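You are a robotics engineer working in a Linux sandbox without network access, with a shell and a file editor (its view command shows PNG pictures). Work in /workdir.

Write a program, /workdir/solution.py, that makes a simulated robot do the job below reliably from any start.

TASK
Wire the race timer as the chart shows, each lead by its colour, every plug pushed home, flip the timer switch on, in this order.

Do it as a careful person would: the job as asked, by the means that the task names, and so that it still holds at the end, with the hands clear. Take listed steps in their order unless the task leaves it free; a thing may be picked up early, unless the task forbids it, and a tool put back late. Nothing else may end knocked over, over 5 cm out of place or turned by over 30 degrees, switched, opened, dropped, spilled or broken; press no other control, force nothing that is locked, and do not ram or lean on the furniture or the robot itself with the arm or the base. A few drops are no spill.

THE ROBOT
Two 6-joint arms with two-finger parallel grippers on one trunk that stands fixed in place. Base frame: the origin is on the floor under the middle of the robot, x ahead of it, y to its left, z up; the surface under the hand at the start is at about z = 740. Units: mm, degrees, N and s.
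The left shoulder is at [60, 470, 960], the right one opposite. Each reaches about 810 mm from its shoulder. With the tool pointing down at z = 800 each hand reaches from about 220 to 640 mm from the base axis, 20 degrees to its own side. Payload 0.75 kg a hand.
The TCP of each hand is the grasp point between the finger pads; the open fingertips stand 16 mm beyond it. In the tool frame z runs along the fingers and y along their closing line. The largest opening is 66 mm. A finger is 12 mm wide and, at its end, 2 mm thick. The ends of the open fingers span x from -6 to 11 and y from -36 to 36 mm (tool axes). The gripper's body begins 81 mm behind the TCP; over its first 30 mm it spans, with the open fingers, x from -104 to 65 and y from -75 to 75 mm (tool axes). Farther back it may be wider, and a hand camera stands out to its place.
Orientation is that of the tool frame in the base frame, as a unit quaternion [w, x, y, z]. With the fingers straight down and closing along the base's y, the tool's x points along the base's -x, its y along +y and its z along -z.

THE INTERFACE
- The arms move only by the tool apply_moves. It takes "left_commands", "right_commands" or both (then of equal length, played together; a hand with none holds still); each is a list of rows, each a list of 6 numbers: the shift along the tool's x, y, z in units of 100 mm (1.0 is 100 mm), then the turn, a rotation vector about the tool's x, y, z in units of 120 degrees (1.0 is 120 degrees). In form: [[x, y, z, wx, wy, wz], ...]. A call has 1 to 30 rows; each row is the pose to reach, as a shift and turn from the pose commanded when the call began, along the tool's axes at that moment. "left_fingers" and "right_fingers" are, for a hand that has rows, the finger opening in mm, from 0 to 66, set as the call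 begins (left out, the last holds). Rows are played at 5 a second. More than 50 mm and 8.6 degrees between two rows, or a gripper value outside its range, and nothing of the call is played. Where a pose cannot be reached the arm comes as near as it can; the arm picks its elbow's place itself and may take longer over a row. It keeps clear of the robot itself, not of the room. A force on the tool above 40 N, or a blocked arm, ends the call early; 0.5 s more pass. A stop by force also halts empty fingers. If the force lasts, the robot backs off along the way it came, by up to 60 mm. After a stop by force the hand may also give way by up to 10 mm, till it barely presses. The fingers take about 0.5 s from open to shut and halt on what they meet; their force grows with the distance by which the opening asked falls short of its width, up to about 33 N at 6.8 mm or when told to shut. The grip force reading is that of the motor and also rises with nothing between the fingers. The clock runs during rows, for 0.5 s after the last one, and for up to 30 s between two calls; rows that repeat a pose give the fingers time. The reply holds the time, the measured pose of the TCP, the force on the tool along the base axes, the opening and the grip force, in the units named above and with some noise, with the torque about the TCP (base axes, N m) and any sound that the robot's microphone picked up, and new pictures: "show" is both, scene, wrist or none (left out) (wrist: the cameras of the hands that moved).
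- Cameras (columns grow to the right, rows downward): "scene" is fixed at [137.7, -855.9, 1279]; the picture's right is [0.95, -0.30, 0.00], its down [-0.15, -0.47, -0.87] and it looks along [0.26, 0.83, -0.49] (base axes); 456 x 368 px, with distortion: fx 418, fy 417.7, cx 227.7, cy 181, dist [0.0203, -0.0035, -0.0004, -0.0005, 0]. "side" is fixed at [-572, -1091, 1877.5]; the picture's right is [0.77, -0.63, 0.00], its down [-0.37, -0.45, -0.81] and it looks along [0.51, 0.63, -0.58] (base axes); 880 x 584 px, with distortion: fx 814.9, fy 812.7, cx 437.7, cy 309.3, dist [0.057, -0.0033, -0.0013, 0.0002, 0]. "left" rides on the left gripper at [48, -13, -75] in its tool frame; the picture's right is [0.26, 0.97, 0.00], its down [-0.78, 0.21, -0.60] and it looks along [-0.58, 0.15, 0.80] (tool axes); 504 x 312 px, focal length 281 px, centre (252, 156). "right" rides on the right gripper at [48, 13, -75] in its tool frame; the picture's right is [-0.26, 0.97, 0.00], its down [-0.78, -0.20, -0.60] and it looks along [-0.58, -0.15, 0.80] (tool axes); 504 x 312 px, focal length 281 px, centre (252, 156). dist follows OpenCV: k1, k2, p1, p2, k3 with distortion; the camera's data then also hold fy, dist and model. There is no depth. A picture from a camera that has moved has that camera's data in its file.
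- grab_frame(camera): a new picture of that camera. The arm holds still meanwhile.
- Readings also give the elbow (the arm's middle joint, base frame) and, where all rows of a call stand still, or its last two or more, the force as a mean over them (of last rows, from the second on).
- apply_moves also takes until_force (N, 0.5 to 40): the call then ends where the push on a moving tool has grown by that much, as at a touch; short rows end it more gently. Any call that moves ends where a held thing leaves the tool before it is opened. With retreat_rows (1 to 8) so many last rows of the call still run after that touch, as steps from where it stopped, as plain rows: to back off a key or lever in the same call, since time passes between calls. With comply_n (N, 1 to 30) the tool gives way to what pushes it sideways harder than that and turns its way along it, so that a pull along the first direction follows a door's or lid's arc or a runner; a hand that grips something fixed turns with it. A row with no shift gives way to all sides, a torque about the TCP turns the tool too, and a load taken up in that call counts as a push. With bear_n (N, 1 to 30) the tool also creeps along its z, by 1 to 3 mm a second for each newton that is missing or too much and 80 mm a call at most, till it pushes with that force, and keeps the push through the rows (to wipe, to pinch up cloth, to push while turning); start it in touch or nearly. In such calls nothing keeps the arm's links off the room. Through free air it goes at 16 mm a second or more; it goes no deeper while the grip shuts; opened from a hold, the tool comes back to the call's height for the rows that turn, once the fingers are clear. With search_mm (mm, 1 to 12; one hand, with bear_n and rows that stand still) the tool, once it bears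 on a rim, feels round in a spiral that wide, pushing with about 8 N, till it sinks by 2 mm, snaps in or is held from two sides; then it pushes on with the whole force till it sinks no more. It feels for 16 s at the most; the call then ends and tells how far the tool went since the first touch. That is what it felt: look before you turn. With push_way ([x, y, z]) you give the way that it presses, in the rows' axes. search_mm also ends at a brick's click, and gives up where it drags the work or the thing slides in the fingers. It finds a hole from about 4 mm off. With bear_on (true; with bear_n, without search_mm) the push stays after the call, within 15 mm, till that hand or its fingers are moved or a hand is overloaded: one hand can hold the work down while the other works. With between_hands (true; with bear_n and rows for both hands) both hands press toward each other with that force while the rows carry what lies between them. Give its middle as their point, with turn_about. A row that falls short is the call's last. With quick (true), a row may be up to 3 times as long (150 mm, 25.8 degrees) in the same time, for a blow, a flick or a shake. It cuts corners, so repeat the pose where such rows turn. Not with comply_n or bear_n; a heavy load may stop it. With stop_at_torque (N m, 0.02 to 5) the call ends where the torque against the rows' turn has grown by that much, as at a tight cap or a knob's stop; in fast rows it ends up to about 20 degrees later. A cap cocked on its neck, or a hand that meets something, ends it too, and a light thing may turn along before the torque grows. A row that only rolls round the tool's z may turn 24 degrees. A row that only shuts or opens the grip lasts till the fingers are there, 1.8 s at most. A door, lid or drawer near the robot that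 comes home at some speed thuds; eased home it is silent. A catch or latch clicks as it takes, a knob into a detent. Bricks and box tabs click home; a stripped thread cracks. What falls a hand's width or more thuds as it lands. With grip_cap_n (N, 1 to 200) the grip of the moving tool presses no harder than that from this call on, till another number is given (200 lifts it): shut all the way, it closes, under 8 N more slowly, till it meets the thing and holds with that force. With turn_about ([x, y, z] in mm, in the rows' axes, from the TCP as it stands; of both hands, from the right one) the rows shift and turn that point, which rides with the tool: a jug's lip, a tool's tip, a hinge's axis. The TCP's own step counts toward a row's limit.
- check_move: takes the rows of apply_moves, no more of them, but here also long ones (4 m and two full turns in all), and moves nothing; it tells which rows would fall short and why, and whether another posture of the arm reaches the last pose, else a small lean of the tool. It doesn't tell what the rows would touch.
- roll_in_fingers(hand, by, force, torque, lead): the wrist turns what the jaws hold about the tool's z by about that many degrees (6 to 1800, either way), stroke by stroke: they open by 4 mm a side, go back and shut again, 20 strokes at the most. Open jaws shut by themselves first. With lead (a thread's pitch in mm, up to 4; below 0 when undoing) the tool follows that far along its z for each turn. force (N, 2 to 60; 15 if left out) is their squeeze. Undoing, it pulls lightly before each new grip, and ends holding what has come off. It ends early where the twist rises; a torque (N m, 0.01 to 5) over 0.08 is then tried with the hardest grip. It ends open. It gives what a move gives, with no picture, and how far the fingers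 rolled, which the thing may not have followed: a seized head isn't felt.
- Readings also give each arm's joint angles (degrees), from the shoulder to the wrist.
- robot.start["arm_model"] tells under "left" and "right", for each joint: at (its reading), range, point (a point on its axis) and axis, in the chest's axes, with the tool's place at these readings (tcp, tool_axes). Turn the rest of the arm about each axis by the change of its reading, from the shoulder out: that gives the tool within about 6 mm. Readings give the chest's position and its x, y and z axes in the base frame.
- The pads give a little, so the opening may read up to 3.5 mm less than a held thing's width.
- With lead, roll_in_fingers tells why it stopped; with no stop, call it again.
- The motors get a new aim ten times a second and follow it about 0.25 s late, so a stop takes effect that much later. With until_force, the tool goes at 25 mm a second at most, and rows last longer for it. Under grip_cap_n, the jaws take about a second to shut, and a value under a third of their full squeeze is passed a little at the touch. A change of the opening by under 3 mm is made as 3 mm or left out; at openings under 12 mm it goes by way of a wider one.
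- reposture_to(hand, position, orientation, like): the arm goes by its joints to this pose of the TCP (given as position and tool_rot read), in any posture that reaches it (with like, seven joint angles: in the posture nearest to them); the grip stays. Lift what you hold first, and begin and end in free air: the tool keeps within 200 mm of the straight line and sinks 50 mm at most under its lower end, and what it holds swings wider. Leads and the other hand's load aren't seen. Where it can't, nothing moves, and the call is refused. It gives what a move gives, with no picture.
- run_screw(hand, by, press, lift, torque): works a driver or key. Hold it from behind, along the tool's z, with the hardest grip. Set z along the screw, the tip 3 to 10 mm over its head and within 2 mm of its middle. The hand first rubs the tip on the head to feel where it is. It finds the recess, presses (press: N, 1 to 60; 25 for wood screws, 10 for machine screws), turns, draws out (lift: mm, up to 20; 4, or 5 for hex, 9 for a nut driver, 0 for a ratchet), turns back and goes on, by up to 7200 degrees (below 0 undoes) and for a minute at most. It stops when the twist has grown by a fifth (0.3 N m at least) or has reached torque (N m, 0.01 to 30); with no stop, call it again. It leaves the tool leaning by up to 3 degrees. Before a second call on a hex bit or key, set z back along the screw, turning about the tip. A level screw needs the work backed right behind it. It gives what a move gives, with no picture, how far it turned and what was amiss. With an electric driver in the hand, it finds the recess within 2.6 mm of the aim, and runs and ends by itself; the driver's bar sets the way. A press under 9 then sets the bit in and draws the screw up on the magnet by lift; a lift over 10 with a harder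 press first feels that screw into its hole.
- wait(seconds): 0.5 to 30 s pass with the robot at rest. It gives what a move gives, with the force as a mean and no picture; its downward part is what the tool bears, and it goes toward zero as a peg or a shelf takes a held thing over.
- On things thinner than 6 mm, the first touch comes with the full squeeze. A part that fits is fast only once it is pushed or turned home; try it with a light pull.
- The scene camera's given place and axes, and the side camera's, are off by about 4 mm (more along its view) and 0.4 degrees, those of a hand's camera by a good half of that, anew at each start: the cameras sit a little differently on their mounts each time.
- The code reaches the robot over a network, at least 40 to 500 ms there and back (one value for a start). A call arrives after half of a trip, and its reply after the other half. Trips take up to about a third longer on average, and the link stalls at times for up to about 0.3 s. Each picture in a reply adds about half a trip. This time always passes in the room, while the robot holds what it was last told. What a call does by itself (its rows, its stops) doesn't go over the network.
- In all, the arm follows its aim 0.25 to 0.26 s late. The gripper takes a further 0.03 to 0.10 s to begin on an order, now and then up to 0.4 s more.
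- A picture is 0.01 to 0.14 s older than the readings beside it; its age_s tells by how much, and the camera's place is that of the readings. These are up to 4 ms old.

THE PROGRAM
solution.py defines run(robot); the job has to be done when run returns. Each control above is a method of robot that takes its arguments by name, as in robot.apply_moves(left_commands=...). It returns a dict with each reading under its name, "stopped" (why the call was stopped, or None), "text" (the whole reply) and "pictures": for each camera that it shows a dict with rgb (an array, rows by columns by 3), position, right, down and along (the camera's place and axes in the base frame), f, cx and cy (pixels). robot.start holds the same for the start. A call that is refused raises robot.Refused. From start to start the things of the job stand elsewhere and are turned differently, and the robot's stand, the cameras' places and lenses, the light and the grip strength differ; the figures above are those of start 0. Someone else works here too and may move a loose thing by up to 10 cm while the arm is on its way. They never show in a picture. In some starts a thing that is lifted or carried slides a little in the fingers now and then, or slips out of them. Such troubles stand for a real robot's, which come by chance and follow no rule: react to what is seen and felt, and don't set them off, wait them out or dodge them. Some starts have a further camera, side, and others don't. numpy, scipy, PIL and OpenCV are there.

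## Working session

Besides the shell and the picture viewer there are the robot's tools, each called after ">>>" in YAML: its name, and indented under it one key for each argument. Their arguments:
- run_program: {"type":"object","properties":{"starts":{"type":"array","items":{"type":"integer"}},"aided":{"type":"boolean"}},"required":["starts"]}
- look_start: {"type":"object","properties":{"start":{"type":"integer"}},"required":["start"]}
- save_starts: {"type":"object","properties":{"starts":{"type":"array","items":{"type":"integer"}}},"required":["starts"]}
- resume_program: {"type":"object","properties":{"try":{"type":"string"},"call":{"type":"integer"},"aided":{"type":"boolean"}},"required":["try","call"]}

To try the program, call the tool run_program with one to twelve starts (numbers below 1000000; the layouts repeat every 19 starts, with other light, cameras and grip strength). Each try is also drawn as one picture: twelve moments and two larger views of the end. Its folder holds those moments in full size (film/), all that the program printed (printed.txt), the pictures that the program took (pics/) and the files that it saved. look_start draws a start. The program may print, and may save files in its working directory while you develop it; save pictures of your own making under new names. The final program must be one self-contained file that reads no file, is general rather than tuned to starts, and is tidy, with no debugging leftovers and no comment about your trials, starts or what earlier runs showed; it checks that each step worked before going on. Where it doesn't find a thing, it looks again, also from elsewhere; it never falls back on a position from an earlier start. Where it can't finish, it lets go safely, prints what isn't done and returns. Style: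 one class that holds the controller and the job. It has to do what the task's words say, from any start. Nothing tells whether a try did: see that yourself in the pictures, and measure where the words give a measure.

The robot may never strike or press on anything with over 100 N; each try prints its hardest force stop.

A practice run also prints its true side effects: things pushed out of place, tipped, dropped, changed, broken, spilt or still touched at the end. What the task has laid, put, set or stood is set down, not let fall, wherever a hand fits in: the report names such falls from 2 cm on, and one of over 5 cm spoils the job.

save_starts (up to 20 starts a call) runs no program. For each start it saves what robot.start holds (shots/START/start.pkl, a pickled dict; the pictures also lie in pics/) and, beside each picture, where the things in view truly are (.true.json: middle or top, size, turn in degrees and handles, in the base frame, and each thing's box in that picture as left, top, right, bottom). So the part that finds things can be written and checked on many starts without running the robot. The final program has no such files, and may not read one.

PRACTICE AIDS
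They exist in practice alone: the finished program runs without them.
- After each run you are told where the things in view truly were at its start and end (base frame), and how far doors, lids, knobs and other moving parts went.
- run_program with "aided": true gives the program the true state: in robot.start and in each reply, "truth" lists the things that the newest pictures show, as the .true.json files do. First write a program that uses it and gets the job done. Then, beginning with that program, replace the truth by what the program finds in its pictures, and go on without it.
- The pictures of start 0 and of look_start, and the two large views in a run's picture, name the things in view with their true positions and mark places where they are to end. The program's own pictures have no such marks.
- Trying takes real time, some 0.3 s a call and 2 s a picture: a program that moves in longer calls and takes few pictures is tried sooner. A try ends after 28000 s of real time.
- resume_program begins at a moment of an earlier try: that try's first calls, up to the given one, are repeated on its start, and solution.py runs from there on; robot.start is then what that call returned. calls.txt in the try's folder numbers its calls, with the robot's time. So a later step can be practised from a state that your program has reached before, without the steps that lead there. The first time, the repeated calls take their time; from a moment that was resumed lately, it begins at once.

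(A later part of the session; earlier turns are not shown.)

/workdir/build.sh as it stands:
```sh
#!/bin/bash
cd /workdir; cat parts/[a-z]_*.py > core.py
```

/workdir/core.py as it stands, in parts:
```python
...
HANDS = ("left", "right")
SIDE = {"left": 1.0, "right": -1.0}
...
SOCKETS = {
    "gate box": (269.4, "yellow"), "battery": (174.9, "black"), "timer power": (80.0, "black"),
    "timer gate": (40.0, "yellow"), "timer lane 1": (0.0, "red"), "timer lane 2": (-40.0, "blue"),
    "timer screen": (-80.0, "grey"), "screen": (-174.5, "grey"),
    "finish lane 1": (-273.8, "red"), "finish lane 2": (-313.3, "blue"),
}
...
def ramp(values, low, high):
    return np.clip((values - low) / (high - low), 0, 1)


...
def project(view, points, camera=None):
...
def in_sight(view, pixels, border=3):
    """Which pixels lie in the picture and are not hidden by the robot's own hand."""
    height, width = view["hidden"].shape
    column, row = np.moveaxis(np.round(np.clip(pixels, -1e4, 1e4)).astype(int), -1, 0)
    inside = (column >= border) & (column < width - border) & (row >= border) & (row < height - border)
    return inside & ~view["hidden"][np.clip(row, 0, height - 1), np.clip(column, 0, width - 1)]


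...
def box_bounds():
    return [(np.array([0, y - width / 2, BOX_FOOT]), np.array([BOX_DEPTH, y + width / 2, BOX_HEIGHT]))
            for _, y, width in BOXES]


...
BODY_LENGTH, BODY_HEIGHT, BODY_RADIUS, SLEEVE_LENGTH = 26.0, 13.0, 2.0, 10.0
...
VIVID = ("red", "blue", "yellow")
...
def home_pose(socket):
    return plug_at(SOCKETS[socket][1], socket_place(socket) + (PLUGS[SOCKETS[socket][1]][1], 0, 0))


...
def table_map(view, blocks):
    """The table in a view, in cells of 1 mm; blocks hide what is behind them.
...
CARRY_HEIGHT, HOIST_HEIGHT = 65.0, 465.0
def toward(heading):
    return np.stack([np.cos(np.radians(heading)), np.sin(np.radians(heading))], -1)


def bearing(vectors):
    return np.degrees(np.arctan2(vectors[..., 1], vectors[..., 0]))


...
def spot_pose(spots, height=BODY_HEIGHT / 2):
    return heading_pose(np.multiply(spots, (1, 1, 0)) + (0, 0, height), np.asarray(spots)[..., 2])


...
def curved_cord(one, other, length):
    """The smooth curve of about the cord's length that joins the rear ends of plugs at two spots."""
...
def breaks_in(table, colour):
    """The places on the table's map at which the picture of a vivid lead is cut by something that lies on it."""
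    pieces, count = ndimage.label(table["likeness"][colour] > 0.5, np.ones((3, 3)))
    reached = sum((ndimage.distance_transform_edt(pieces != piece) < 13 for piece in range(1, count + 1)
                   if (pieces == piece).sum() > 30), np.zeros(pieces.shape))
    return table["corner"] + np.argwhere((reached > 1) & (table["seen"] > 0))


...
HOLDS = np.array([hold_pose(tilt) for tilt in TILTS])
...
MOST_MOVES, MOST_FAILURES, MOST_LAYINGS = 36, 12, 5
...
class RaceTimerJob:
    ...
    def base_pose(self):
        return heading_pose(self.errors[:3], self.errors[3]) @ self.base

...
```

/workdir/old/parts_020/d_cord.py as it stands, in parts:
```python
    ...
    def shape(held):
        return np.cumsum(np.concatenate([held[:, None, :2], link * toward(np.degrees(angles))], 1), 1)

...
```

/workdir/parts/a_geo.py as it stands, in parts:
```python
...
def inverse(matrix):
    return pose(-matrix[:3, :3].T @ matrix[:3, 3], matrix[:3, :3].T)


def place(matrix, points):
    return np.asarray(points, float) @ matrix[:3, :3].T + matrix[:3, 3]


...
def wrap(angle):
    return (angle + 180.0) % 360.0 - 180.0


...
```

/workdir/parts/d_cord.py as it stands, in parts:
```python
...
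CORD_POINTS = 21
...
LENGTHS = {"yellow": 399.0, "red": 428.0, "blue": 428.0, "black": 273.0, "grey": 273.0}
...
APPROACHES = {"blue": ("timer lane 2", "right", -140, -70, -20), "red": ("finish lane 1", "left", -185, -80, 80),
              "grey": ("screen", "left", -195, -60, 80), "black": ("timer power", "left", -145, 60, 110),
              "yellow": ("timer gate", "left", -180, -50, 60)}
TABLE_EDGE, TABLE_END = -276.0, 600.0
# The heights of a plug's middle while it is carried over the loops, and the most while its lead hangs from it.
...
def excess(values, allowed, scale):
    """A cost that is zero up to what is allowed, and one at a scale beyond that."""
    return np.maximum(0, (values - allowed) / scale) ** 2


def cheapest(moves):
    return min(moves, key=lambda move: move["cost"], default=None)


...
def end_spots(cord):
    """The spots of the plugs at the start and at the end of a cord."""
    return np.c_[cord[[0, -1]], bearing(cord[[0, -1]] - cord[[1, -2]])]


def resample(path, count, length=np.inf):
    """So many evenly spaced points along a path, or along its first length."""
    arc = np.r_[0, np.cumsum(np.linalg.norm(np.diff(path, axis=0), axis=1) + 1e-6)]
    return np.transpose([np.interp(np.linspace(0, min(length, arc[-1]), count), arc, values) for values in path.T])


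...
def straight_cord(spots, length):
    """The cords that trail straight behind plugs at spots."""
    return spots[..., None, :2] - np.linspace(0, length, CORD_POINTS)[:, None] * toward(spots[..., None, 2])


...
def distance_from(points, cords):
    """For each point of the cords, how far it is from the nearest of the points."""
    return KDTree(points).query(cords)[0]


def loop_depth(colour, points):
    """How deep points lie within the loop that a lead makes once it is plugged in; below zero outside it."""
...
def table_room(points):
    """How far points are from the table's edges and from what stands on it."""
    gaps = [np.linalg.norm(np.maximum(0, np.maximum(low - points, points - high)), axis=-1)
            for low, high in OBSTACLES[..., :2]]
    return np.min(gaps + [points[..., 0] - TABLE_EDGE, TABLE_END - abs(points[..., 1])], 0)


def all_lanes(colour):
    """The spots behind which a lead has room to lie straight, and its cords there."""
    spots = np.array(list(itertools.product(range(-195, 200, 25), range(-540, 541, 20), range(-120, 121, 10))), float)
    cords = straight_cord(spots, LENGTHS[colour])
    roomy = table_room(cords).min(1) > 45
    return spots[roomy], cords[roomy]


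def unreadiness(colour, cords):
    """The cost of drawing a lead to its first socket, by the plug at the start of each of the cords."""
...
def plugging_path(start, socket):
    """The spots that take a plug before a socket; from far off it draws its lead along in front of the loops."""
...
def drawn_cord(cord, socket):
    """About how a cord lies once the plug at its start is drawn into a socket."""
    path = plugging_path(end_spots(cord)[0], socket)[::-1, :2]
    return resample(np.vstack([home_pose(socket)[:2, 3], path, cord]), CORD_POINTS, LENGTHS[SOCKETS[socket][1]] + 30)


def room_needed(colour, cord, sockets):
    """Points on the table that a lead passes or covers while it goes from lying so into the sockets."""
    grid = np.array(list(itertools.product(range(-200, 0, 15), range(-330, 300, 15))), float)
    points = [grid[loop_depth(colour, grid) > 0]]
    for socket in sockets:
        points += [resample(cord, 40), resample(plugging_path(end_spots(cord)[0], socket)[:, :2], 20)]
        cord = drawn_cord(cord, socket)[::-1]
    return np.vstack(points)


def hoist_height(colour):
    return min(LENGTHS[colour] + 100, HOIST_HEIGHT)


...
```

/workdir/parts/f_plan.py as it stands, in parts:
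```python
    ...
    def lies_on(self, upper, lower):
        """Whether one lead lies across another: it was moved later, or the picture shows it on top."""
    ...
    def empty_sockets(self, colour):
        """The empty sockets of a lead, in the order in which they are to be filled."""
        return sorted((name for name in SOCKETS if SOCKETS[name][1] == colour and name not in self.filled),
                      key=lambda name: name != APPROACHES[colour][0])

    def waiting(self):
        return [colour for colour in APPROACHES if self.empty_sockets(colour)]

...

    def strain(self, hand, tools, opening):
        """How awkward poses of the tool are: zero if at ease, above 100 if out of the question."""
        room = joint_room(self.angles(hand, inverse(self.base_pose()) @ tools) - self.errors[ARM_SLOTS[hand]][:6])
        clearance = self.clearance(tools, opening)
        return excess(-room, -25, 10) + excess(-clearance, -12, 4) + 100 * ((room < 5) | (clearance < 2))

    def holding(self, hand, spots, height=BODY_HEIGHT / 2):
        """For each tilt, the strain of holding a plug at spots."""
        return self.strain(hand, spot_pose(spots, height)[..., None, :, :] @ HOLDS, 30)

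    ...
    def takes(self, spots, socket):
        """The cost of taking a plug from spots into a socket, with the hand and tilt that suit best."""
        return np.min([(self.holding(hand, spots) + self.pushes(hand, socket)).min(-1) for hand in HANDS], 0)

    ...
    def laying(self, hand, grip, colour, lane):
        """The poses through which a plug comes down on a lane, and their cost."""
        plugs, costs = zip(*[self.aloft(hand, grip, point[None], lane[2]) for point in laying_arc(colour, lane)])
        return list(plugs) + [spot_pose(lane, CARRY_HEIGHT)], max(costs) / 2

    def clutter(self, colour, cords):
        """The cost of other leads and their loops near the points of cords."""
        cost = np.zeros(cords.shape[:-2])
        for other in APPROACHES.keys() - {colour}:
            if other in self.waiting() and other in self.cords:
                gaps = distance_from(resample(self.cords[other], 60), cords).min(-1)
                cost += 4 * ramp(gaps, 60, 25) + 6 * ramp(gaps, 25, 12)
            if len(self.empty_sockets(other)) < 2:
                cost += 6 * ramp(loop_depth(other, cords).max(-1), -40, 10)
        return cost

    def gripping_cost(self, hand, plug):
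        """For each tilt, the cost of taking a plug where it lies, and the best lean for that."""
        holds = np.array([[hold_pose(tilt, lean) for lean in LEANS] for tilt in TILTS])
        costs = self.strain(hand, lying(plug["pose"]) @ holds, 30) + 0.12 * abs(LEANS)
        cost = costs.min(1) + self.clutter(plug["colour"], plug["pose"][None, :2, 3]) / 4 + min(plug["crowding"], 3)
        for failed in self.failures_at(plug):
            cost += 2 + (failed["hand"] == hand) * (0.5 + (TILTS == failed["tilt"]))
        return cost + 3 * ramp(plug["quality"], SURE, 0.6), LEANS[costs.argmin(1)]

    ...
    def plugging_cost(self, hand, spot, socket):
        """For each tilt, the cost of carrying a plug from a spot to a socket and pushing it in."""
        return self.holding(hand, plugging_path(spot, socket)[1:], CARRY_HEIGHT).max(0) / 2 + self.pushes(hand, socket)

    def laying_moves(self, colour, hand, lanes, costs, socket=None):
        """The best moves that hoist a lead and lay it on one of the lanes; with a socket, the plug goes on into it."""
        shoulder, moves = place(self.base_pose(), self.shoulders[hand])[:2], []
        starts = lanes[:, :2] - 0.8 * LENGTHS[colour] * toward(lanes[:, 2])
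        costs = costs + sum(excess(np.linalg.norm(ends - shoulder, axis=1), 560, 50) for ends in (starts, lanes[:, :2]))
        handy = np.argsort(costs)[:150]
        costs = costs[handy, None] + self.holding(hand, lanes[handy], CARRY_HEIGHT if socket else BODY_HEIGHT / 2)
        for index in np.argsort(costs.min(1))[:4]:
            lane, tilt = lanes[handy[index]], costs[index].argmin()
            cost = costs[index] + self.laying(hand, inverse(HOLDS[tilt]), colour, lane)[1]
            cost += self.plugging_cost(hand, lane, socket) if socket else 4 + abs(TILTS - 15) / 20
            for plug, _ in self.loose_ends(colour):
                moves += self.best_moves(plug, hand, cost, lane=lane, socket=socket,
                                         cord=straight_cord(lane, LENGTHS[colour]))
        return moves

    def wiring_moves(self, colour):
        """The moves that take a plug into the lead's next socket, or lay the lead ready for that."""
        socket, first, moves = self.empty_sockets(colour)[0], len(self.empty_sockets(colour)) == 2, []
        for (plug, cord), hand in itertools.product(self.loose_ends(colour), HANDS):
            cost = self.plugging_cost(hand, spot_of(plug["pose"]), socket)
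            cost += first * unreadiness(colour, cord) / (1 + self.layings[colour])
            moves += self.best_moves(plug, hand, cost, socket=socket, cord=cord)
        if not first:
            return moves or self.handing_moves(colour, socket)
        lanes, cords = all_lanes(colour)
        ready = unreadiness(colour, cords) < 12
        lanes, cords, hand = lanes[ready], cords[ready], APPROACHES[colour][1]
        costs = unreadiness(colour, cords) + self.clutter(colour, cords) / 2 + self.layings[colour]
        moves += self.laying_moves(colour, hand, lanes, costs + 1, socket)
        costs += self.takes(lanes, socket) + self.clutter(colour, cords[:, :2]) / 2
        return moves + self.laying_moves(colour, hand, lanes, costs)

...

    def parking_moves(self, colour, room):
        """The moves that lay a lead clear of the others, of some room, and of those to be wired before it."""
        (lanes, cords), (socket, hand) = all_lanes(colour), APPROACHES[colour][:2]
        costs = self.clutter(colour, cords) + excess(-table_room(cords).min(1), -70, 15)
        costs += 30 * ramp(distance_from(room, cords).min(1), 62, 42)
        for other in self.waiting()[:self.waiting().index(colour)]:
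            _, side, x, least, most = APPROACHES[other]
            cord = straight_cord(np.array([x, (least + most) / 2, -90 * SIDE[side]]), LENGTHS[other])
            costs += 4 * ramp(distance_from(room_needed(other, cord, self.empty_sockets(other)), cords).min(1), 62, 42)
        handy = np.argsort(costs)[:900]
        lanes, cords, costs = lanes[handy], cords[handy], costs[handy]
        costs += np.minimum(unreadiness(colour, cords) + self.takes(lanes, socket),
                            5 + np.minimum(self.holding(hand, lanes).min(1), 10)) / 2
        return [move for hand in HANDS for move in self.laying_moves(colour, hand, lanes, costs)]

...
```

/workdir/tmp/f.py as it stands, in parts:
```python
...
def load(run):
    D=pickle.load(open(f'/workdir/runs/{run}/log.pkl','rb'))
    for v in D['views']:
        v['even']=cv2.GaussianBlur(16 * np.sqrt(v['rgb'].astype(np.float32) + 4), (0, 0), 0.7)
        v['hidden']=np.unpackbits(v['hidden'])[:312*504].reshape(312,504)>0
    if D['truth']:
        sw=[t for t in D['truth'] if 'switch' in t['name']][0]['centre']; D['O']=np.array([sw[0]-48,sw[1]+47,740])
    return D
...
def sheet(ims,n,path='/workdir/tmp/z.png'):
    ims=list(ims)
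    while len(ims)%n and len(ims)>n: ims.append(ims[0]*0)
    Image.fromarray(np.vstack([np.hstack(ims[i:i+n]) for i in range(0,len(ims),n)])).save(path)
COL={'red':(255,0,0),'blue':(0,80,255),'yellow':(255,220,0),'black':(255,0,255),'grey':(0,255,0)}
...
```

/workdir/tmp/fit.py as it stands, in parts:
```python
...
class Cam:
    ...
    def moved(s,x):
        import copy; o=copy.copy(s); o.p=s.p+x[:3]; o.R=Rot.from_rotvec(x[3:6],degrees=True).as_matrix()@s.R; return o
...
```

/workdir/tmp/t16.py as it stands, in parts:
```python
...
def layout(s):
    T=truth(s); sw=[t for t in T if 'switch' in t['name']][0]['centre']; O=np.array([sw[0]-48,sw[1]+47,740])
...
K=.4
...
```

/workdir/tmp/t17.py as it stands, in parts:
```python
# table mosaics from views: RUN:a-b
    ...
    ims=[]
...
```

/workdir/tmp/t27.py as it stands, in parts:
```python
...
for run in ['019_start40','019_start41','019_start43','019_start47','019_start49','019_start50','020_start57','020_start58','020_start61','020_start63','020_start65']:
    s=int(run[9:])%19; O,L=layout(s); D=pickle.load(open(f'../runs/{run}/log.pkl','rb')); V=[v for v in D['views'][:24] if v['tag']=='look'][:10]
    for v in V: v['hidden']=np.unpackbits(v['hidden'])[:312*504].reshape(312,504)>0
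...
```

```bash
cd /workdir; python3 - <<'E'
p='/workdir/parts/d_cord.py'; s=open(p).read()
s=s.replace("TABLE_EDGE, TABLE_END = -276.0, 600.0","TABLE_LOW, TABLE_HIGH = np.array([-276.0, -600.0]), np.array([315.0, 600.0])")
s=s.replace("[points[..., 0] - TABLE_EDGE, TABLE_END - abs(points[..., 1])], 0)","[np.minimum(points - TABLE_LOW, TABLE_HIGH - points).min(-1)], 0)")
s=s.replace("range(-195, 200, 25), range(-540, 541, 20)","range(-195, 240, 25), range(-550, 551, 20)")
open(p,'w').write(s)
p='/workdir/parts/f_plan.py'; s=open(p).read()
old=s[s.index("    def clutter("):s.index("    def gripping_cost")]
s=s.replace(old,'''    def clutter(self, colour, cords, staying=()):
        """The cost of loops and other leads near the points of cords; those that are not staying can be moved."""
        cost = np.zeros(cords.shape[:-2])
        for other in APPROACHES.keys() - {colour}:
            if other in self.waiting() and other in self.cords:
                gaps = distance_from(resample(self.cords[other], 60), cords).min(-1)
                cost += 2 * ramp(gaps, 65, NEAR) + (20 if other in staying else 4) * ramp(gaps, NEAR + 4, NEAR - 12)
            if len(self.empty_sockets(other)) < 2:
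                cost += 6 * ramp(loop_depth(other, cords).max(-1), -40, 10)
        return cost

''')
s=s.replace('''        costs = costs + sum(excess(np.linalg.norm(ends - shoulder, axis=1), 560, 50) for ends in (starts, lanes[:, :2]))
        handy = np.argsort(costs)[:150]
''','''        reach = np.maximum(np.linalg.norm(starts - shoulder, axis=1), np.linalg.norm(lanes[:, :2] - shoulder, axis=1) - 80)
        handy = np.argsort(costs + excess(reach, 520, 40))[:200]
''')
s=s.replace("self.clutter(colour, cords) / 2 + self.layings[colour]","self.clutter(colour, cords) * 0.7 + self.layings[colour]")
old=s[s.index("    def parking_moves("):]
s=s.replace(old,'''    def parking_moves(self, colour, rooms):
        """The moves that lay a lead clear of the room that others need, now or before its turn comes."""
        (lanes, cords), (socket, hand) = all_lanes(colour), APPROACHES[colour][:2]
        costs = self.clutter(colour, cords, rooms) + excess(-table_room(cords).min(1), -70, 18)
        for other in rooms.keys() - {colour}:
            costs += 30 * ramp(distance_from(rooms[other], cords).min(1), NEAR + 22, NEAR + 2)
        for other in self.waiting()[:self.waiting().index(colour)]:
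            _, side, x, least, most = APPROACHES[other]
            cord = straight_cord(np.array([x, (least + most) / 2, -90 * SIDE[side]]), LENGTHS[other])
            gaps = distance_from(room_needed(other, cord, self.empty_sockets(other)), cords).min(1)
            costs += 3 * ramp(gaps, NEAR + 15, NEAR - 15)
        handy = np.argsort(costs)[:1200]
        lanes, cords, costs = lanes[handy], cords[handy], costs[handy]
        regrip = np.minimum(self.holding(hand, lanes).min(1) / 2, 8 if rooms else 100)
        costs += np.minimum((unreadiness(colour, cords) + self.takes(lanes, socket)) / 2, 2.5 + regrip)
        return [move for hand in HANDS for move in self.laying_moves(colour, hand, lanes, costs)]

    def cleared(self, move, rooms, depth):
        """The move itself if no lead lies on its lead or in its way; else the move that clears one of them away."""
        colour = move["plug"]["colour"]
        sockets = [] if rooms else self.empty_sockets(colour)
        rooms = {**rooms, colour: room_needed(colour, move["cord"], sockets)}
        others = [other for other in self.waiting() if other != colour and other in self.ends
                  and len(self.empty_sockets(other)) == 2 and self.layings[other] < MOST_LAYINGS]
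        parking = cheapest(
            parking for other in others
            if (other not in rooms and distance_from(rooms[colour], self.cords[other]).min() < NEAR)
            or self.lies_on(other, colour) for parking in self.parking_moves(other, rooms))
        return self.cleared(parking, rooms, depth - 1) if parking and depth else move

    def next_move(self):
        """Go on with the next lead; one that lies beyond the reach of the hand for it is brought over first."""
        for colour in self.waiting():
            move = cheapest(self.wiring_moves(colour)) if colour in self.ends else None
            if move and move["cost"] < 40:
                return self.cleared(move, {}, 4)
            if colour in self.ends and len(self.empty_sockets(colour)) == 2 and self.layings[colour] < MOST_LAYINGS:
                move = cheapest(self.parking_moves(colour, {}))
            if move:
                return self.cleared(move, {colour: move["cord"]}, 4)
        return None
''')
open(p,'w').write(s)
p='/workdir/parts/d_cord.py'; s=open(p).read()
old=s[s.index('    grid = np.array(list(itertools.product(range(-200, 0, 15)'):s.index("def hoist_height")]
s=s.replace(old,'''    grid = np.array(list(itertools.product(range(-200, 0, 15), range(-330, 300, 15))), float)
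    points = [resample(cord, 40)]
    for socket in sockets:
        points += [resample(plugging_path(end_spots(cord)[0], socket)[:, :2], 20), grid[loop_depth(colour, grid) > 0]]
        cord = drawn_cord(cord, socket)[::-1]
        points += [cord] * (socket != sockets[-1])
    return np.vstack(points)


''')
s=s.replace("TABLE_LOW, TABLE_HIGH =","# A lead is in the way of what comes nearer to it than this.\nNEAR = 36.0\nTABLE_LOW, TABLE_HIGH =")
open(p,'w').write(s)
E
./build.sh; cd tmp;  export OMP_NUM_THREADS=1 OPENBLAS_NUM_THREADS=1; sed -i 's/ B>0 /zz/; s/print(s,len(out),\(.*\),'"' '"'.join(out),flush=True)/print(s,len(out),\1," ".join(o for o in out if not re.fullmatch(r".>[0-2]",o)),flush=True)/' sim.py; (python sim.py 0 1 2 3 4 5 6 7 8 9 > s1.txt &  python sim.py 10 11 12 13 14 15 16 17 18 > s2.txt; wait); cat s1.txt s2.txt
```

```text
0 15 50 12s R(-195,-10,-90)~5 Y(205,530,0)~7 K(180,-490,10)~15 B(-145,-70,90)>1 G(-195,-50,-90)~5 K(-170,90,80)~8 K(-145,70,-90)>3 Y(-195,-50,-90)>2
1 16 56 13s R(-170,10,-90)~6 G(-120,170,-90)~11 Y(180,470,-10)~8 B(-95,-70,90)~6 K(-70,150,-90)~12 G(-195,-50,-90)~5 K(-145,110,-90)>2 Y(-195,-10,-90)>3
2 15 109 8s R(-195,-10,-90)~5 Y(180,470,-10)~12 K(55,-550,0)~17 B(-120,-30,90)>1 G(-195,-50,-90)~4 K(-195,-50,-90)~62 K(-145,110,-90)>3 Y(-195,-10,-90)>3
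3 15 45 12s G(-95,150,-90)~7 R(-195,10,-90)~7 Y(205,510,0)~8 K(-145,70,-90)~10 R>3 G(-195,-50,-90)~6 Y(-195,-50,-90)>2
4 16 62 9s Y(180,470,-10)~7 B(-145,-130,-90)~11 K(130,-530,0)~15 B(-145,-30,90)>2 R(-195,-70,-90)~5 G(-195,-50,-90)~5 K(-170,90,80)~8 K(-145,70,-90)>3 Y(-195,-50,-90)>2
5 17 113 10s B(-170,-30,90)~4 Y(180,470,-10)~9 R(-195,110,90)~65 G(-70,110,-90)~7 R(-170,-50,-90)~6 G(-195,-50,-90)~6 K(-170,90,80)~10 K(-145,70,-90)>2 Y(-195,-50,-90)>2
6 17 131 15s R(-195,-10,-90)~9 Y(180,470,-10)~8 G(55,450,-10)~8 B(-120,-30,-90)~10 K(180,-530,0)~15 B(-120,-30,90)>4 G(-195,-50,-90)~6 K(-195,-50,-90)~64 K(-145,110,-90)>3 Y(-195,-10,-90)>3
7 14 98 6s B(205,-530,-10)~7 Y(180,550,0)~10 K(-120,50,-90)~63 B(-145,-30,90)>3 R>3 G(-195,-30,-90)~6 Y(-195,-10,-90)>4
8 15 44 6s R(230,490,0)~7 K(-145,110,-90)~7 Y(180,550,0)~10 B(-145,-30,90)>1 R(-195,-90,-90)~8 G(-195,-50,-90)~5 Y(-195,-50,-90)>2
9 15 108 6s Y(180,550,0)~13 K(-195,-70,-90)~69 B(-120,-30,90)>1 R(-145,-30,-90)~8 K(-120,70,-90)~5 G(-195,-50,-90)~5 Y(-195,-50,-90)>2
10 13 31 4s Y(180,470,-10)~8 B(-120,-30,90)>1 G(-195,-50,-90)~5 K(-170,90,80)~10 K(-145,70,-90)>2 Y(-195,-50,-90)>2
11 15 55 8s B(230,-510,0)~7 Y(205,490,0)~7 K(155,550,0)~10 B(-120,-30,90)>3 G(-170,370,80)~10 R>6 G(-195,-50,-90)~6 K(-145,70,-90)>2 Y(-195,-50,-90)>2
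12 17 196 11s K(205,-470,10)~17 K(205,-490,0)~18 Y(180,-550,0)~19 B(-120,-10,90)>2 G(105,490,0)~7 R>3 G(-195,10,-90)~5 K(-170,50,-90)~62 Y(-195,-50,-90)~61
13 17 72 12s B(230,-510,0)~7 R(205,550,0)~9 Y(205,490,0)~7 K(80,-550,0)~18 B(-145,-30,90)>3 R(-170,-50,-90)~6 G(-195,-50,-90)~5 K(-170,90,80)~9 K(-145,70,-90)>3 Y(-195,-50,-90)>2
14 16 57 10s B(-170,-70,100)~5 Y(205,490,0)~7 G(-95,130,-90)~7 K(30,-490,-40)~15 G(-195,-50,-90)~6 K(-170,90,80)~8 K(-145,70,-90)>3 Y(-195,-50,-90)>2
15 15 103 7s Y(180,470,-10)~11 R(-170,-30,-90)~4 K(55,-530,-40)~15 G(-195,-50,-90)~4 K(-195,-50,-90)~62 K(-145,110,-90)>3 Y(-195,-10,-90)>3
16 15 52 9s R(-195,-30,-90)~7 Y(205,490,0)~8 B(-120,-30,90)>1 K(30,-530,-50)~16 G(-195,-50,-90)~5 K(-170,90,80)~8 K(-145,70,-90)>3 Y(-195,-50,-90)>2
17 14 37 5s Y(180,550,0)~9 B(-145,-30,90)>1 R(-195,-70,-90)~7 G(-195,-50,-90)~5 K(-170,90,80)~9 K(-145,70,-90)>2 Y(-195,-50,-90)>2
18 17 120 10s Y(205,530,0)~7 B(205,-530,-20)~7 K(155,470,0)~12 B(-145,-30,90)>2 R(-120,190,80)~67 G(-70,130,-90)~8 R(-170,-50,-90)~6 G(-195,-50,-90)~6 K(-145,70,-90)>2 Y(-195,-50,-90)>2
```

```bash
cd /workdir; python3 - <<'E'
p='/workdir/parts/f_plan.py'; s=open(p).read()
old=s[s.index("        shoulder, moves = place("):s.index("            cost += self.plugging_cost(hand, lane, socket) if")]
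s=s.replace(old,'''        shoulder, moves = place(self.base_pose(), self.shoulders[hand])[:2], []
        starts = lanes[:, :2] - 0.8 * LENGTHS[colour] * toward(lanes[:, 2])
        stretch = excess(np.linalg.norm(starts - shoulder, axis=1), 500, 40)
        handy = np.argsort(costs + stretch + excess(np.linalg.norm(lanes[:, :2] - shoulder, axis=1), 620, 40))[:200]
        costs = costs[handy, None] + self.holding(hand, lanes[handy], CARRY_HEIGHT if socket else BODY_HEIGHT / 2)
        for index in np.argsort(costs.min(1) + stretch[handy])[:5]:
            lane, tilt = lanes[handy[index]], costs[index].argmin()
            cost = costs[index] + self.laying(hand, inverse(HOLDS[tilt]), colour, lane)[1]
''')
s=s.replace("[spot_pose(lane, CARRY_HEIGHT)], max(costs) / 2","[spot_pose(lane, CARRY_HEIGHT)], np.mean(costs) + 100 * (max(costs) > 100)")
s=s.replace("CARRY_HEIGHT).max(0) / 2 + self.pushes","CARRY_HEIGHT).max(0) + self.pushes")
s=s.replace("regrip = np.minimum(self.holding(hand, lanes).min(1) / 2, 8 if rooms else 100)","regrip = np.minimum(self.holding(hand, lanes).min(1), 9 if rooms else 100)")
open(p,'w').write(s)
E
./build.sh; cd tmp;  export OMP_NUM_THREADS=1 OPENBLAS_NUM_THREADS=1;  (python sim.py 0 1 2 3 4 5 6 7 8 9 > s1.txt &  python sim.py 10 11 12 13 14 15 16 17 18 > s2.txt; wait); cat s1.txt s2.txt
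```

```text
0 15 50 12s R(-195,-10,-90)~5 Y(205,530,0)~7 K(180,-490,10)~16 B(-145,-70,90)>1 G(-195,-50,-90)~5 K(-170,70,80)~8 K(-145,110,-90)>3 Y(-195,-50,-90)>2
1 16 56 15s R(-170,10,-90)~6 G(-120,170,-90)~11 Y(180,470,-10)~8 B(-95,-70,90)~5 K(-70,150,-90)~12 G(-195,-50,-90)~5 K(-145,110,-90)>2 Y(-195,-50,-90)>2
2 15 56 10s R(-195,-10,-90)~5 Y(180,470,-10)~12 K(55,-550,0)~18 B(-145,-50,90)>1 G(-195,-50,-90)~4 K(-170,90,80)~7 K(-145,110,-90)>3 Y(-195,-50,-90)>2
3 15 45 15s G(-95,150,-90)~7 R(-195,10,-90)~7 Y(205,510,0)~8 K(-145,70,-90)~10 R>3 G(-195,-50,-90)~6 Y(-195,-50,-90)>2
4 16 59 14s Y(180,470,-10)~7 B(-170,-50,110)~8 K(105,-530,0)~16 R(-195,-70,-90)~5 G(-195,-50,-90)~5 K(-170,50,80)~8 K(-145,110,-90)>3 Y(-195,-50,-90)>2
5 20 98 25s B(-170,-30,90)~4 Y(180,470,-10)~9 Y(-145,-150,-80)~23 R(-70,10,-90)~8 G(155,470,-10)~7 G(155,490,0)~7 Y(180,550,0)~9 R(-170,-50,-90)~6 G(-195,-50,-90)~7 K(-170,50,80)~9 K(-145,110,-90)>2 Y(-195,-50,-90)>4
6 16 62 18s R(-195,-10,-90)~9 Y(180,470,-10)~8 B(-120,50,100)~10 K(105,-530,0)~16 B(-120,-30,90)>2 G(-195,-50,-90)~4 K(-170,90,80)~7 K(-145,110,-90)>3 Y(-195,-50,-90)>2
7 15 54 12s B(205,-490,-10)~7 Y(180,550,0)~10 K(-120,170,70)~15 B(-120,-30,90)>2 K(-120,110,-100)~5 R>3 G(-170,-10,-80)~6 Y(-195,-30,-90)>4
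8 15 44 9s R(230,490,0)~7 K(-145,110,-90)~7 Y(180,550,0)~10 B(-145,-30,90)>1 R(-195,-90,-90)~8 G(-195,-50,-90)~5 Y(-195,-50,-90)>2
9 15 54 7s Y(180,550,0)~13 K(180,-510,0)~16 B(-145,-30,90)>1 R(-170,-50,-90)~5 G(-195,-50,-90)~5 K(-170,70,80)~8 K(-145,110,-90)>3 Y(-195,-50,-90)>2
10 13 30 7s Y(180,470,-10)~8 B(-120,-30,90)>1 G(-195,-50,-90)~5 K(-170,50,80)~9 K(-145,110,-90)>2 Y(-195,-50,-90)>2
11 15 55 11s B(230,-510,0)~7 Y(205,490,0)~7 K(155,550,0)~10 B(-120,-30,90)>3 G(-170,370,80)~10 R>6 G(-195,-50,-90)~6 K(-145,110,-90)>2 Y(-195,-50,-90)>2
12 18 106 15s K(205,-470,10)~18 K(205,-490,0)~19 Y(180,-550,0)~20 B(-120,-10,90)>2 G(80,510,0)~7 R>3 G(-195,10,-90)~5 K(-120,170,70)~9 K(-145,70,-90)>5 Y(-195,110,90)~10 Y(-195,-10,-90)~7
13 17 69 19s B(205,-530,-20)~7 R(205,550,0)~9 Y(205,490,0)~8 K(55,-550,0)~17 B(-145,-30,90)>2 R(-170,-50,-90)~6 G(-195,-50,-90)~5 K(-170,50,80)~8 K(-145,110,-90)>3 Y(-195,-50,-90)>2
14 16 58 12s B(-170,-70,100)~5 Y(205,490,0)~7 G(-95,130,-90)~7 K(180,-510,-10)~16 G(-195,-50,-90)~6 K(-170,70,80)~8 K(-145,110,-90)>3 Y(-195,-50,-90)>2
15 15 49 8s Y(180,470,-10)~11 R(-170,-30,-90)~4 K(105,-530,-30)~16 G(-195,-50,-90)~4 K(-170,90,80)~7 K(-145,110,-90)>3 Y(-195,-50,-90)>2
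16 15 53 9s R(-195,-30,-90)~6 Y(205,490,0)~8 B(-120,-30,90)>1 K(155,-510,-10)~17 G(-195,-50,-90)~5 K(-170,70,80)~8 K(-145,110,-90)>3 Y(-195,-50,-90)>2
17 14 37 7s Y(180,550,0)~9 B(-145,-30,90)>1 R(-195,-70,-90)~7 G(-195,-50,-90)~5 K(-170,90,80)~9 K(-145,110,-90)>2 Y(-195,-50,-90)>2
18 20 120 25s Y(205,530,0)~7 B(205,-530,-20)~7 K(155,470,0)~12 B(-145,-30,90)>2 Y(-195,-90,-90)~35!gre23 R(-120,-10,-100)~7 G(80,530,0)~7 R(-145,-30,-90)~9 Y(-70,90,-70)~10 G(-195,-50,-90)~6 Y(205,530,0)~7 K(-145,110,-90)>3 Y(-195,-50,-90)>5
```

```bash
cd /workdir; python3 - <<'E'
p='/workdir/parts/f_plan.py'; s=open(p).read()
s=s.replace('''                cost += 2 * ramp(gaps, 65, NEAR) + (20 if other in staying else 4) * ramp(gaps, NEAR + 4, NEAR - 12)
''','''                removal = 25 if other in staying else 11 if self.layings[other] else 4
                cost += 2 * ramp(gaps, 65, NEAR) + removal * ramp(gaps, NEAR + 6, NEAR - 4)
''')
s=s.replace("self.clutter(colour, cords) * 0.7 + self.layings[colour]","0.7 * self.clutter(colour, cords, self.beneath(colour)) + self.layings[colour]")
s=s.replace("self.clutter(colour, cords, rooms) + excess","self.clutter(colour, cords, [*rooms, *self.beneath(colour)]) + excess")
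s=s.replace('''    def strain(self, hand''','''    def beneath(self, colour):
        return [other for other in self.waiting() if other in self.ends and self.lies_on(colour, other)]

    def strain(self, hand''')
open(p,'w').write(s)
E
./build.sh; cd tmp;  export OMP_NUM_THREADS=1 OPENBLAS_NUM_THREADS=1;  (python sim.py 0 1 2 3 4 5 6 7 8 9 > s1.txt &  python sim.py 10 11 12 13 14 15 16 17 18 > s2.txt; wait); cat s1.txt s2.txt | sed 's/ G(-195,-50,-90)~[456]/ G*/; s/ K(-1[0-9]*,[0-9]*,[78]0)~[789] / K~ /; s/ K(-145,110,-90)>[23]/ K*/; s/ Y(-195,-50,-90)>[234]/ Y*/; s/ B(-1[24][05],-[35]0,90)>[123]/ B*/'; export SEED=1; (python sim.py 0 1 2 3 4 5 6 7 8 9 > s1.txt &  python sim.py 10 11 12 13 14 15 16 17 18 > s2.txt; wait); cat s1.txt s2.txt | sed 's/ G(-195,-50,-90)~[456]/ G*/; s/ K(-1[0-9]*,[0-9]*,[78]0)~[789] / K~ /; s/ K(-145,110,-90)>[23]/ K*/; s/ Y(-195,-50,-90)>[234]/ Y*/; s/ B(-1[24][05],-[35]0,90)>[123]/ B*/'
```

```text
0 15 50 13s R(-195,-10,-90)~5 Y(205,530,0)~7 K(180,-490,10)~16 B(-145,-70,90)>1 G* K~ K* Y*
1 16 56 14s R(-170,10,-90)~6 G(-120,170,-90)~11 Y(180,470,-10)~8 B(-95,-70,90)~5 K(-70,150,-90)~12 G* K* Y*
2 15 56 8s R(-195,10,-90)~6 Y(180,470,-10)~12 K(55,-550,0)~18 B* G* K~ K* Y*
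3 15 45 9s G(-95,130,-90)~7 R(-195,10,-90)~7 Y(205,510,0)~8 K(-145,70,-90)~10 R>3 G* Y*
4 16 59 8s Y(180,470,-10)~7 B(-170,-50,110)~8 K(105,-530,0)~16 R(-195,-70,-90)~5 G* K~ K* Y*
5 15 48 6s B(-170,-30,90)~4 Y(180,470,-10)~9 R(-170,-90,-100)~11 R>3 G* K~ K* Y*
6 19 99 13s G(-170,470,80)~17 R(-170,110,-110)~7 Y(30,530,70)~12 B(-170,-30,110)~8 K(105,-530,0)~16 R(-195,-50,-100)~8 G* K~ Y(180,510,10)~7 K* Y*
7 15 54 7s B(205,-490,-10)~7 Y(180,550,0)~10 K(-120,170,70)~15 B* K(-120,110,-100)~5 R>3 G(-170,-10,-80)~6 Y(-195,-30,-90)>4
8 14 61 5s Y(-195,90,-90)~15 K(230,510,10)~15 B* R(-145,-30,-90)~8 G(-170,-10,-100)~9 G>3 K(-120,110,-90)>5
9 15 54 6s Y(180,550,0)~13 K(180,-530,0)~16 B* R(-170,-50,-90)~5 G* K~ K* Y*
10 13 30 12s Y(180,470,-10)~8 B* G* K~ K* Y*
11 15 55 11s B(230,-510,0)~7 Y(205,490,0)~7 K(155,550,0)~10 B* G(-170,370,80)~10 R>6 G* K* Y*
12 18 106 10s K(205,-470,10)~18 K(205,-490,0)~19 Y(180,-550,0)~20 B(-120,-10,90)>2 G(130,510,10)~8 R>3 G(-195,10,-90)~5 K~ K(-145,70,-90)>5 Y(-195,110,90)~10 Y(-195,-10,-90)~7
13 17 69 11s B(205,-530,-20)~7 R(205,550,0)~9 Y(205,490,0)~8 K(55,-550,0)~17 B* R(-170,-50,-90)~6 G* K~ K* Y*
14 16 58 8s B(-170,-70,100)~5 Y(205,490,0)~7 G(-95,90,-90)~7 K(80,-490,-30)~16 G* K~ K* Y*
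15 15 49 6s Y(180,470,-10)~11 R(-170,-30,-90)~4 K(30,-530,-40)~16 G* K~ K* Y*
16 15 53 6s R(-195,-30,-90)~6 Y(205,490,0)~8 B* K(30,-530,-50)~17 G* K~ K* Y*
17 14 38 5s Y(180,550,0)~9 B* R(-195,-70,-90)~8 G* K~ K* Y*
18 15 55 7s Y(205,530,0)~7 B(205,-530,-20)~7 K(155,470,0)~12 B* R(-145,-30,-100)~12 R>4 G* K* Y*
0 15 50 8s R(-195,-10,-90)~5 Y(205,530,0)~7 K(180,-490,10)~16 B(-145,-70,90)>1 G* K~ K* Y*
1 15 40 8s R(-170,10,-90)~6 Y(180,470,-10)~8 B(-95,-70,90)~5 K(-120,70,-90)~10 G(-195,-30,-90)~5 Y*
2 17 63 12s R(-195,10,-90)~6 B(-145,-50,100)~6 G(-70,190,-80)~7 Y(180,470,-10)~8 K(130,-530,0)~16 G* K~ K* Y*
3 17 96 10s R(205,470,-10)~7 K(-120,70,-100)~8 G(55,450,-10)~8 Y(-195,30,-90)~12 K(230,550,0)~27 R(-145,-30,-90)~9 G(-145,-30,-90)~14 G>3 K(-120,110,-90)>5
4 16 59 8s Y(180,470,-10)~7 B(-170,-50,110)~8 K(105,-530,0)~16 R(-195,-70,-90)~5 G* K~ K* Y*
5 14 44 5s Y(180,470,-10)~9 B* R(-170,-90,-100)~11 R>3 G* K~ K* Y*
6 15 53 8s R(-195,10,-90)~9 Y(180,470,-10)~8 K(155,-530,0)~16 B* G* K~ K* Y*
7 15 54 7s B(205,-490,-10)~7 Y(180,550,0)~10 K(-120,170,70)~15 B* K(-120,110,-100)~5 R>3 G(-170,-10,-80)~6 Y(-195,-30,-90)>4
8 14 61 6s Y(-195,90,-90)~15 K(230,510,10)~15 B* R(-145,-30,-90)~8 G(-170,-10,-100)~9 G>3 K(-120,110,-90)>5
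9 15 89 7s B(230,-530,0)~7 Y(180,550,0)~13 K(-170,130,80)~18 B* R(-170,-110,-100)~16 R>4 G(-145,-30,-100)~16 G>6 K* Y*
10 13 30 4s Y(180,470,-10)~8 B* G* K~ K* Y*
11 15 55 7s B(230,-510,0)~7 Y(205,490,0)~7 K(155,550,0)~10 B* G(-170,370,80)~10 R>6 G* K* Y*
12 18 86 9s K(205,-470,10)~18 G(105,490,0)~8 Y(-95,50,-100)~19 B* R>3 G(-195,10,-90)~5 K~ Y(180,530,10)~7 K(-145,70,-90)~7 Y(-195,-30,-90)~7
13 17 69 11s B(205,-530,-20)~7 R(205,550,0)~9 Y(205,490,0)~8 K(55,-550,0)~17 B* R(-170,-50,-90)~6 G* K~ K* Y*
14 16 58 8s B(-170,-70,100)~5 Y(205,490,0)~7 G(-95,90,-90)~7 K(80,-490,-30)~16 G* K~ K* Y*
15 15 49 6s Y(180,470,-10)~11 R(-170,-30,-90)~4 K(30,-530,-40)~16 G* K~ K* Y*
16 15 53 7s R(-195,-30,-90)~6 Y(205,490,0)~8 B* K(30,-530,-50)~17 G* K~ K* Y*
17 14 38 5s Y(180,550,0)~9 B* R(-195,-70,-90)~8 G* K~ K* Y*
18 15 47 6s Y(205,530,0)~7 K(155,470,0)~12 B* G(-95,410,100)~10 R(-170,-50,-90)~5 G* K* Y*
```

```bash
cd /workdir; python3 - <<'E'
p='/workdir/parts/f_plan.py'; s=open(p).read()
s=s.replace("removal = 25 if other in staying else 11 if self.layings[other] else 4","removal = 25 if other in staying else 4 + unparking * bool(self.layings[other])")
s=s.replace("def clutter(self, colour, cords, staying=()):","def clutter(self, colour, cords, staying=(), unparking=0):")
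s=s.replace("[*rooms, *self.beneath(colour)]) + excess(-table_room(cords).min(1), -70, 18)","[*rooms, *self.beneath(colour)], 7) + excess(-table_room(cords).min(1), -70, 18)")
s=s.replace("costs += 3 * ramp(gaps, NEAR + 15, NEAR - 15)","costs += 5 * ramp(gaps, NEAR + 15, NEAR - 10)")
open(p,'w').write(s)
E
./build.sh; cd tmp;  export OMP_NUM_THREADS=1 OPENBLAS_NUM_THREADS=1; cat > roll.sh <<'E'
#!/bin/bash
export OMP_NUM_THREADS=1 OPENBLAS_NUM_THREADS=1; cd /workdir/tmp
(python sim.py 0 1 2 3 4 5 6 7 8 9 > s1.txt &  python sim.py 10 11 12 13 14 15 16 17 18 > s2.txt; wait); cat s1.txt s2.txt | sed 's/ G(-195,-[135]0,-90)~[456]/ G*/; s/ K(-1[0-9]*,[0-9]*,[78]0)~[789] / K~ /; s/ K(-145,1*[17]0,-90)>[23]/ K*/; s/ Y(-195,-[135]0,-90)>[234]/ Y*/; s/ B(-1[24][05],-[357]0,90)>[123]/ B*/; s/ R(-1[79][05],-*[1357]0,-90)~[4-9]/ R*/g; s/ Y([12][0-9][0-9],[45][0-9]0,-*1*0)~/ Ybay/;s/ K([0-9]*,-[45][0-9]0,-*[0-9]*0)~/ Kbay/'
E
chmod +x roll.sh; ./roll.sh
cat > t28.py <<'E'
from t17 import *
from t16 import layout
ims=[]
for run in sys.argv[1:]:
    s=int(run[9:])%19; O,L=layout(s); D=pickle.load(open(f'../runs/{run}/log.pkl','rb')); V=[v for v in D['views'][:24] if v['tag']=='look'][:10]
    for v in V: v['hidden']=np.unpackbits(v['hidden'])[:312*504].reshape(312,504)>0
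    C={}
    for c,P in L.items():
        S=[]
        for (p,h),(q,_) in zip(P,P[::-1]):
            d=bearing((p-q)[:2]); S.append(np.r_[p[:2],wrap(d+(h-d+90)%180-90)])
        C[c]=resample(curved_cord(*S,LENGTHS[c]),60)
    for a,b in itertools.combinations(L,2):
        g=distance_from(C[b],C[a])
        if g.min()<22:
            c=C[a][g<g.min()+5].mean(0); P=np.stack(np.meshgrid(c[0]+np.arange(40,-40,-1/1.5),c[1]+np.arange(105,-105,-1/1.5),[3.],indexing='ij'),-1)[:,:,0]
            v=max(V,key=lambda v:in_sight(v,project(v,P)).mean()-np.linalg.norm(v['pose'][:3,3]-np.r_[c,0])/1500)
            im=cv2.remap(v['rgb'],project(v,P).astype(np.float32),None,cv2.INTER_CUBIC); T=table_map(v,box_bounds()); cut=[]
            for k in (a,b):
                if k in VIVID:
                    B=breaks_in(T,k)
                    if (distance_from(C[a][g<30],B)<25).any(): cut.append(k)
                    for q in B[::6]: cv2.circle(im,(int((c[1]+105-q[1])*1.5),int((c[0]+40-q[0])*1.5)),0,COL[k],-1)
            cv2.putText(im,f"{s} {a} {b} {g.min():.0f} cut {' '.join(cut)}",(2,12),0,.45,(0,130,0)); ims.append(im[:120,:315])
sheet(ims,5)
E
python t28.py 019_start4{0,1,2,3,4,6,7,8,9} 019_start50 020_start5{7,8,9} 020_start6{0,1,2,3,4,5,6}
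```

```text
0 15 50 8s R* Ybay7 Kbay16 B* G* K~ K* Y*
1 16 56 10s R* G(-120,170,-90)~11 Ybay8 B(-95,-70,90)~5 K(-70,150,-90)~12 G* K* Y*
2 15 56 7s R* Ybay12 Kbay18 B* G* K~ K* Y*
3 15 46 8s G(-95,170,-90)~7 R* Ybay8 K(-145,70,-90)~11 R>3 G* Y*
4 16 59 7s Ybay7 B(-170,-50,110)~8 Kbay16 R* G* K~ K* Y*
5 15 48 5s B(-170,-30,90)~4 Ybay9 R(-170,-90,-100)~11 R>3 G* K~ K* Y*
6 19 103 13s G(-170,470,80)~19 R(-170,110,-110)~7 Y(30,530,70)~14 B(-170,-30,110)~8 Kbay16 R(-195,-50,-100)~8 G* K~ Ybay7 K* Y*
7 15 59 7s B(205,-490,-10)~7 Ybay10 Kbay16 B* R>3 G(-170,-10,-80)~6 K~ K* Y*
8 15 61 5s K(230,510,10)~15 Y(205,-530,0)~16 B* R* G* K(-145,110,-90)>5 Y(-195,70,90)~9 Y*
9 15 54 6s Ybay13 Kbay16 B* R* G* K~ K* Y*
10 13 30 4s Ybay8 B* G* K~ K* Y*
11 15 57 8s B(230,-510,0)~7 Ybay7 K(155,550,0)~10 B* G(-170,370,80)~12 R>6 G* K* Y*
12 18 106 9s Kbay18 K(205,-490,0)~19 Y(180,-550,0)~20 B(-120,-10,90)>2 G(80,510,0)~8 R>3 G(-195,10,-90)~5 K~ K(-145,70,-90)>5 Y(-195,110,90)~10 Y(-195,-10,-90)~7
13 17 69 10s B(205,-530,-20)~7 R(205,550,0)~9 Ybay8 Kbay17 B* R* G* K~ K* Y*
14 16 58 7s B(-170,-70,100)~5 Ybay7 G(-70,70,-90)~7 Kbay16 G* K~ K* Y*
15 15 49 5s Ybay11 R* Kbay16 G* K~ K* Y*
16 15 53 6s R* Ybay8 B* Kbay17 G* K~ K* Y*
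17 14 38 4s Ybay9 B* R* G* K~ K* Y*
18 15 55 6s Ybay7 B(205,-530,-20)~7 K(155,470,0)~12 B* R(-145,-30,-100)~12 R>4 G* K* Y*Traceback (most recent call last):
  File "/workdir/tmp/t28.py", line 5, in <module>
    s=int(run[9:])%19; O,L=layout(s); D=pickle.load(open(f'../runs/{run}/log.pkl','rb')); V=[v for v in D['views'][:24] if v['tag']=='look'][:10]
                                                    ~~~~^^^^^^^^^^^^^^^^^^^^^^^^^^^^^^^
FileNotFoundError: [Errno 2] No such file or directory: '../runs/019_start42/log.pkl'
```

View /workdir/tmp/z.png

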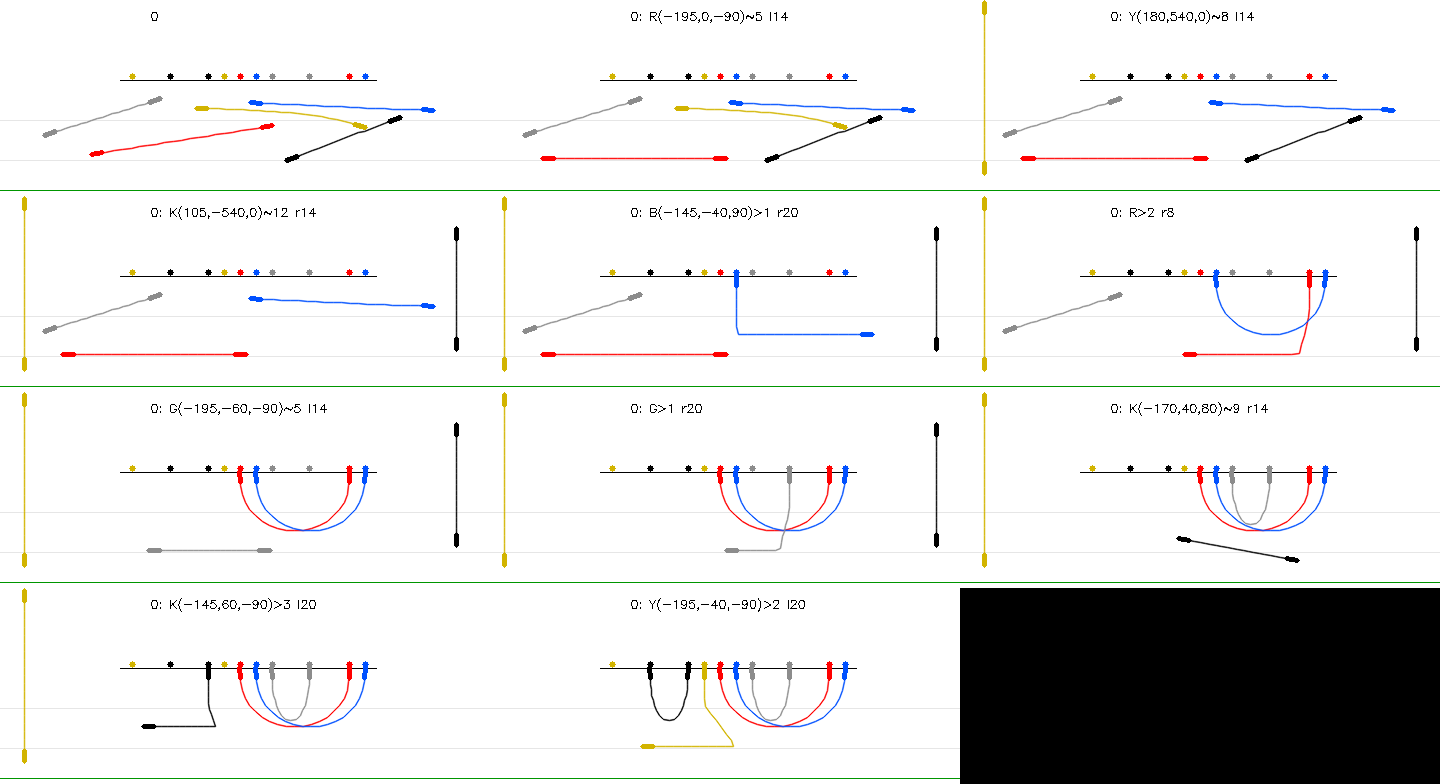

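```bash
cd /workdir; python3 - <<'E'
p='/workdir/parts/d_cord.py'; s=open(p).read()
old=s[s.index("    path = plugging_path(end_spots(cord)[0], socket)[::-1, :2]"):s.index("def room_needed")]
s=s.replace(old,'''    path = np.vstack([home_pose(socket)[:2, 3], (-92, SOCKETS[socket][0]), cord[CORD_POINTS // 3:]])
    return resample(path, CORD_POINTS, LENGTHS[SOCKETS[socket][1]])


''')
open(p,'w').write(s)
E
./build.sh; cd tmp; export OMP_NUM_THREADS=1 OPENBLAS_NUM_THREADS=1; python t28.py $(ls -d ../runs/019_*/log.pkl ../runs/020_*/log.pkl | cut -d/ -f3)
```

```text
(no output)
```

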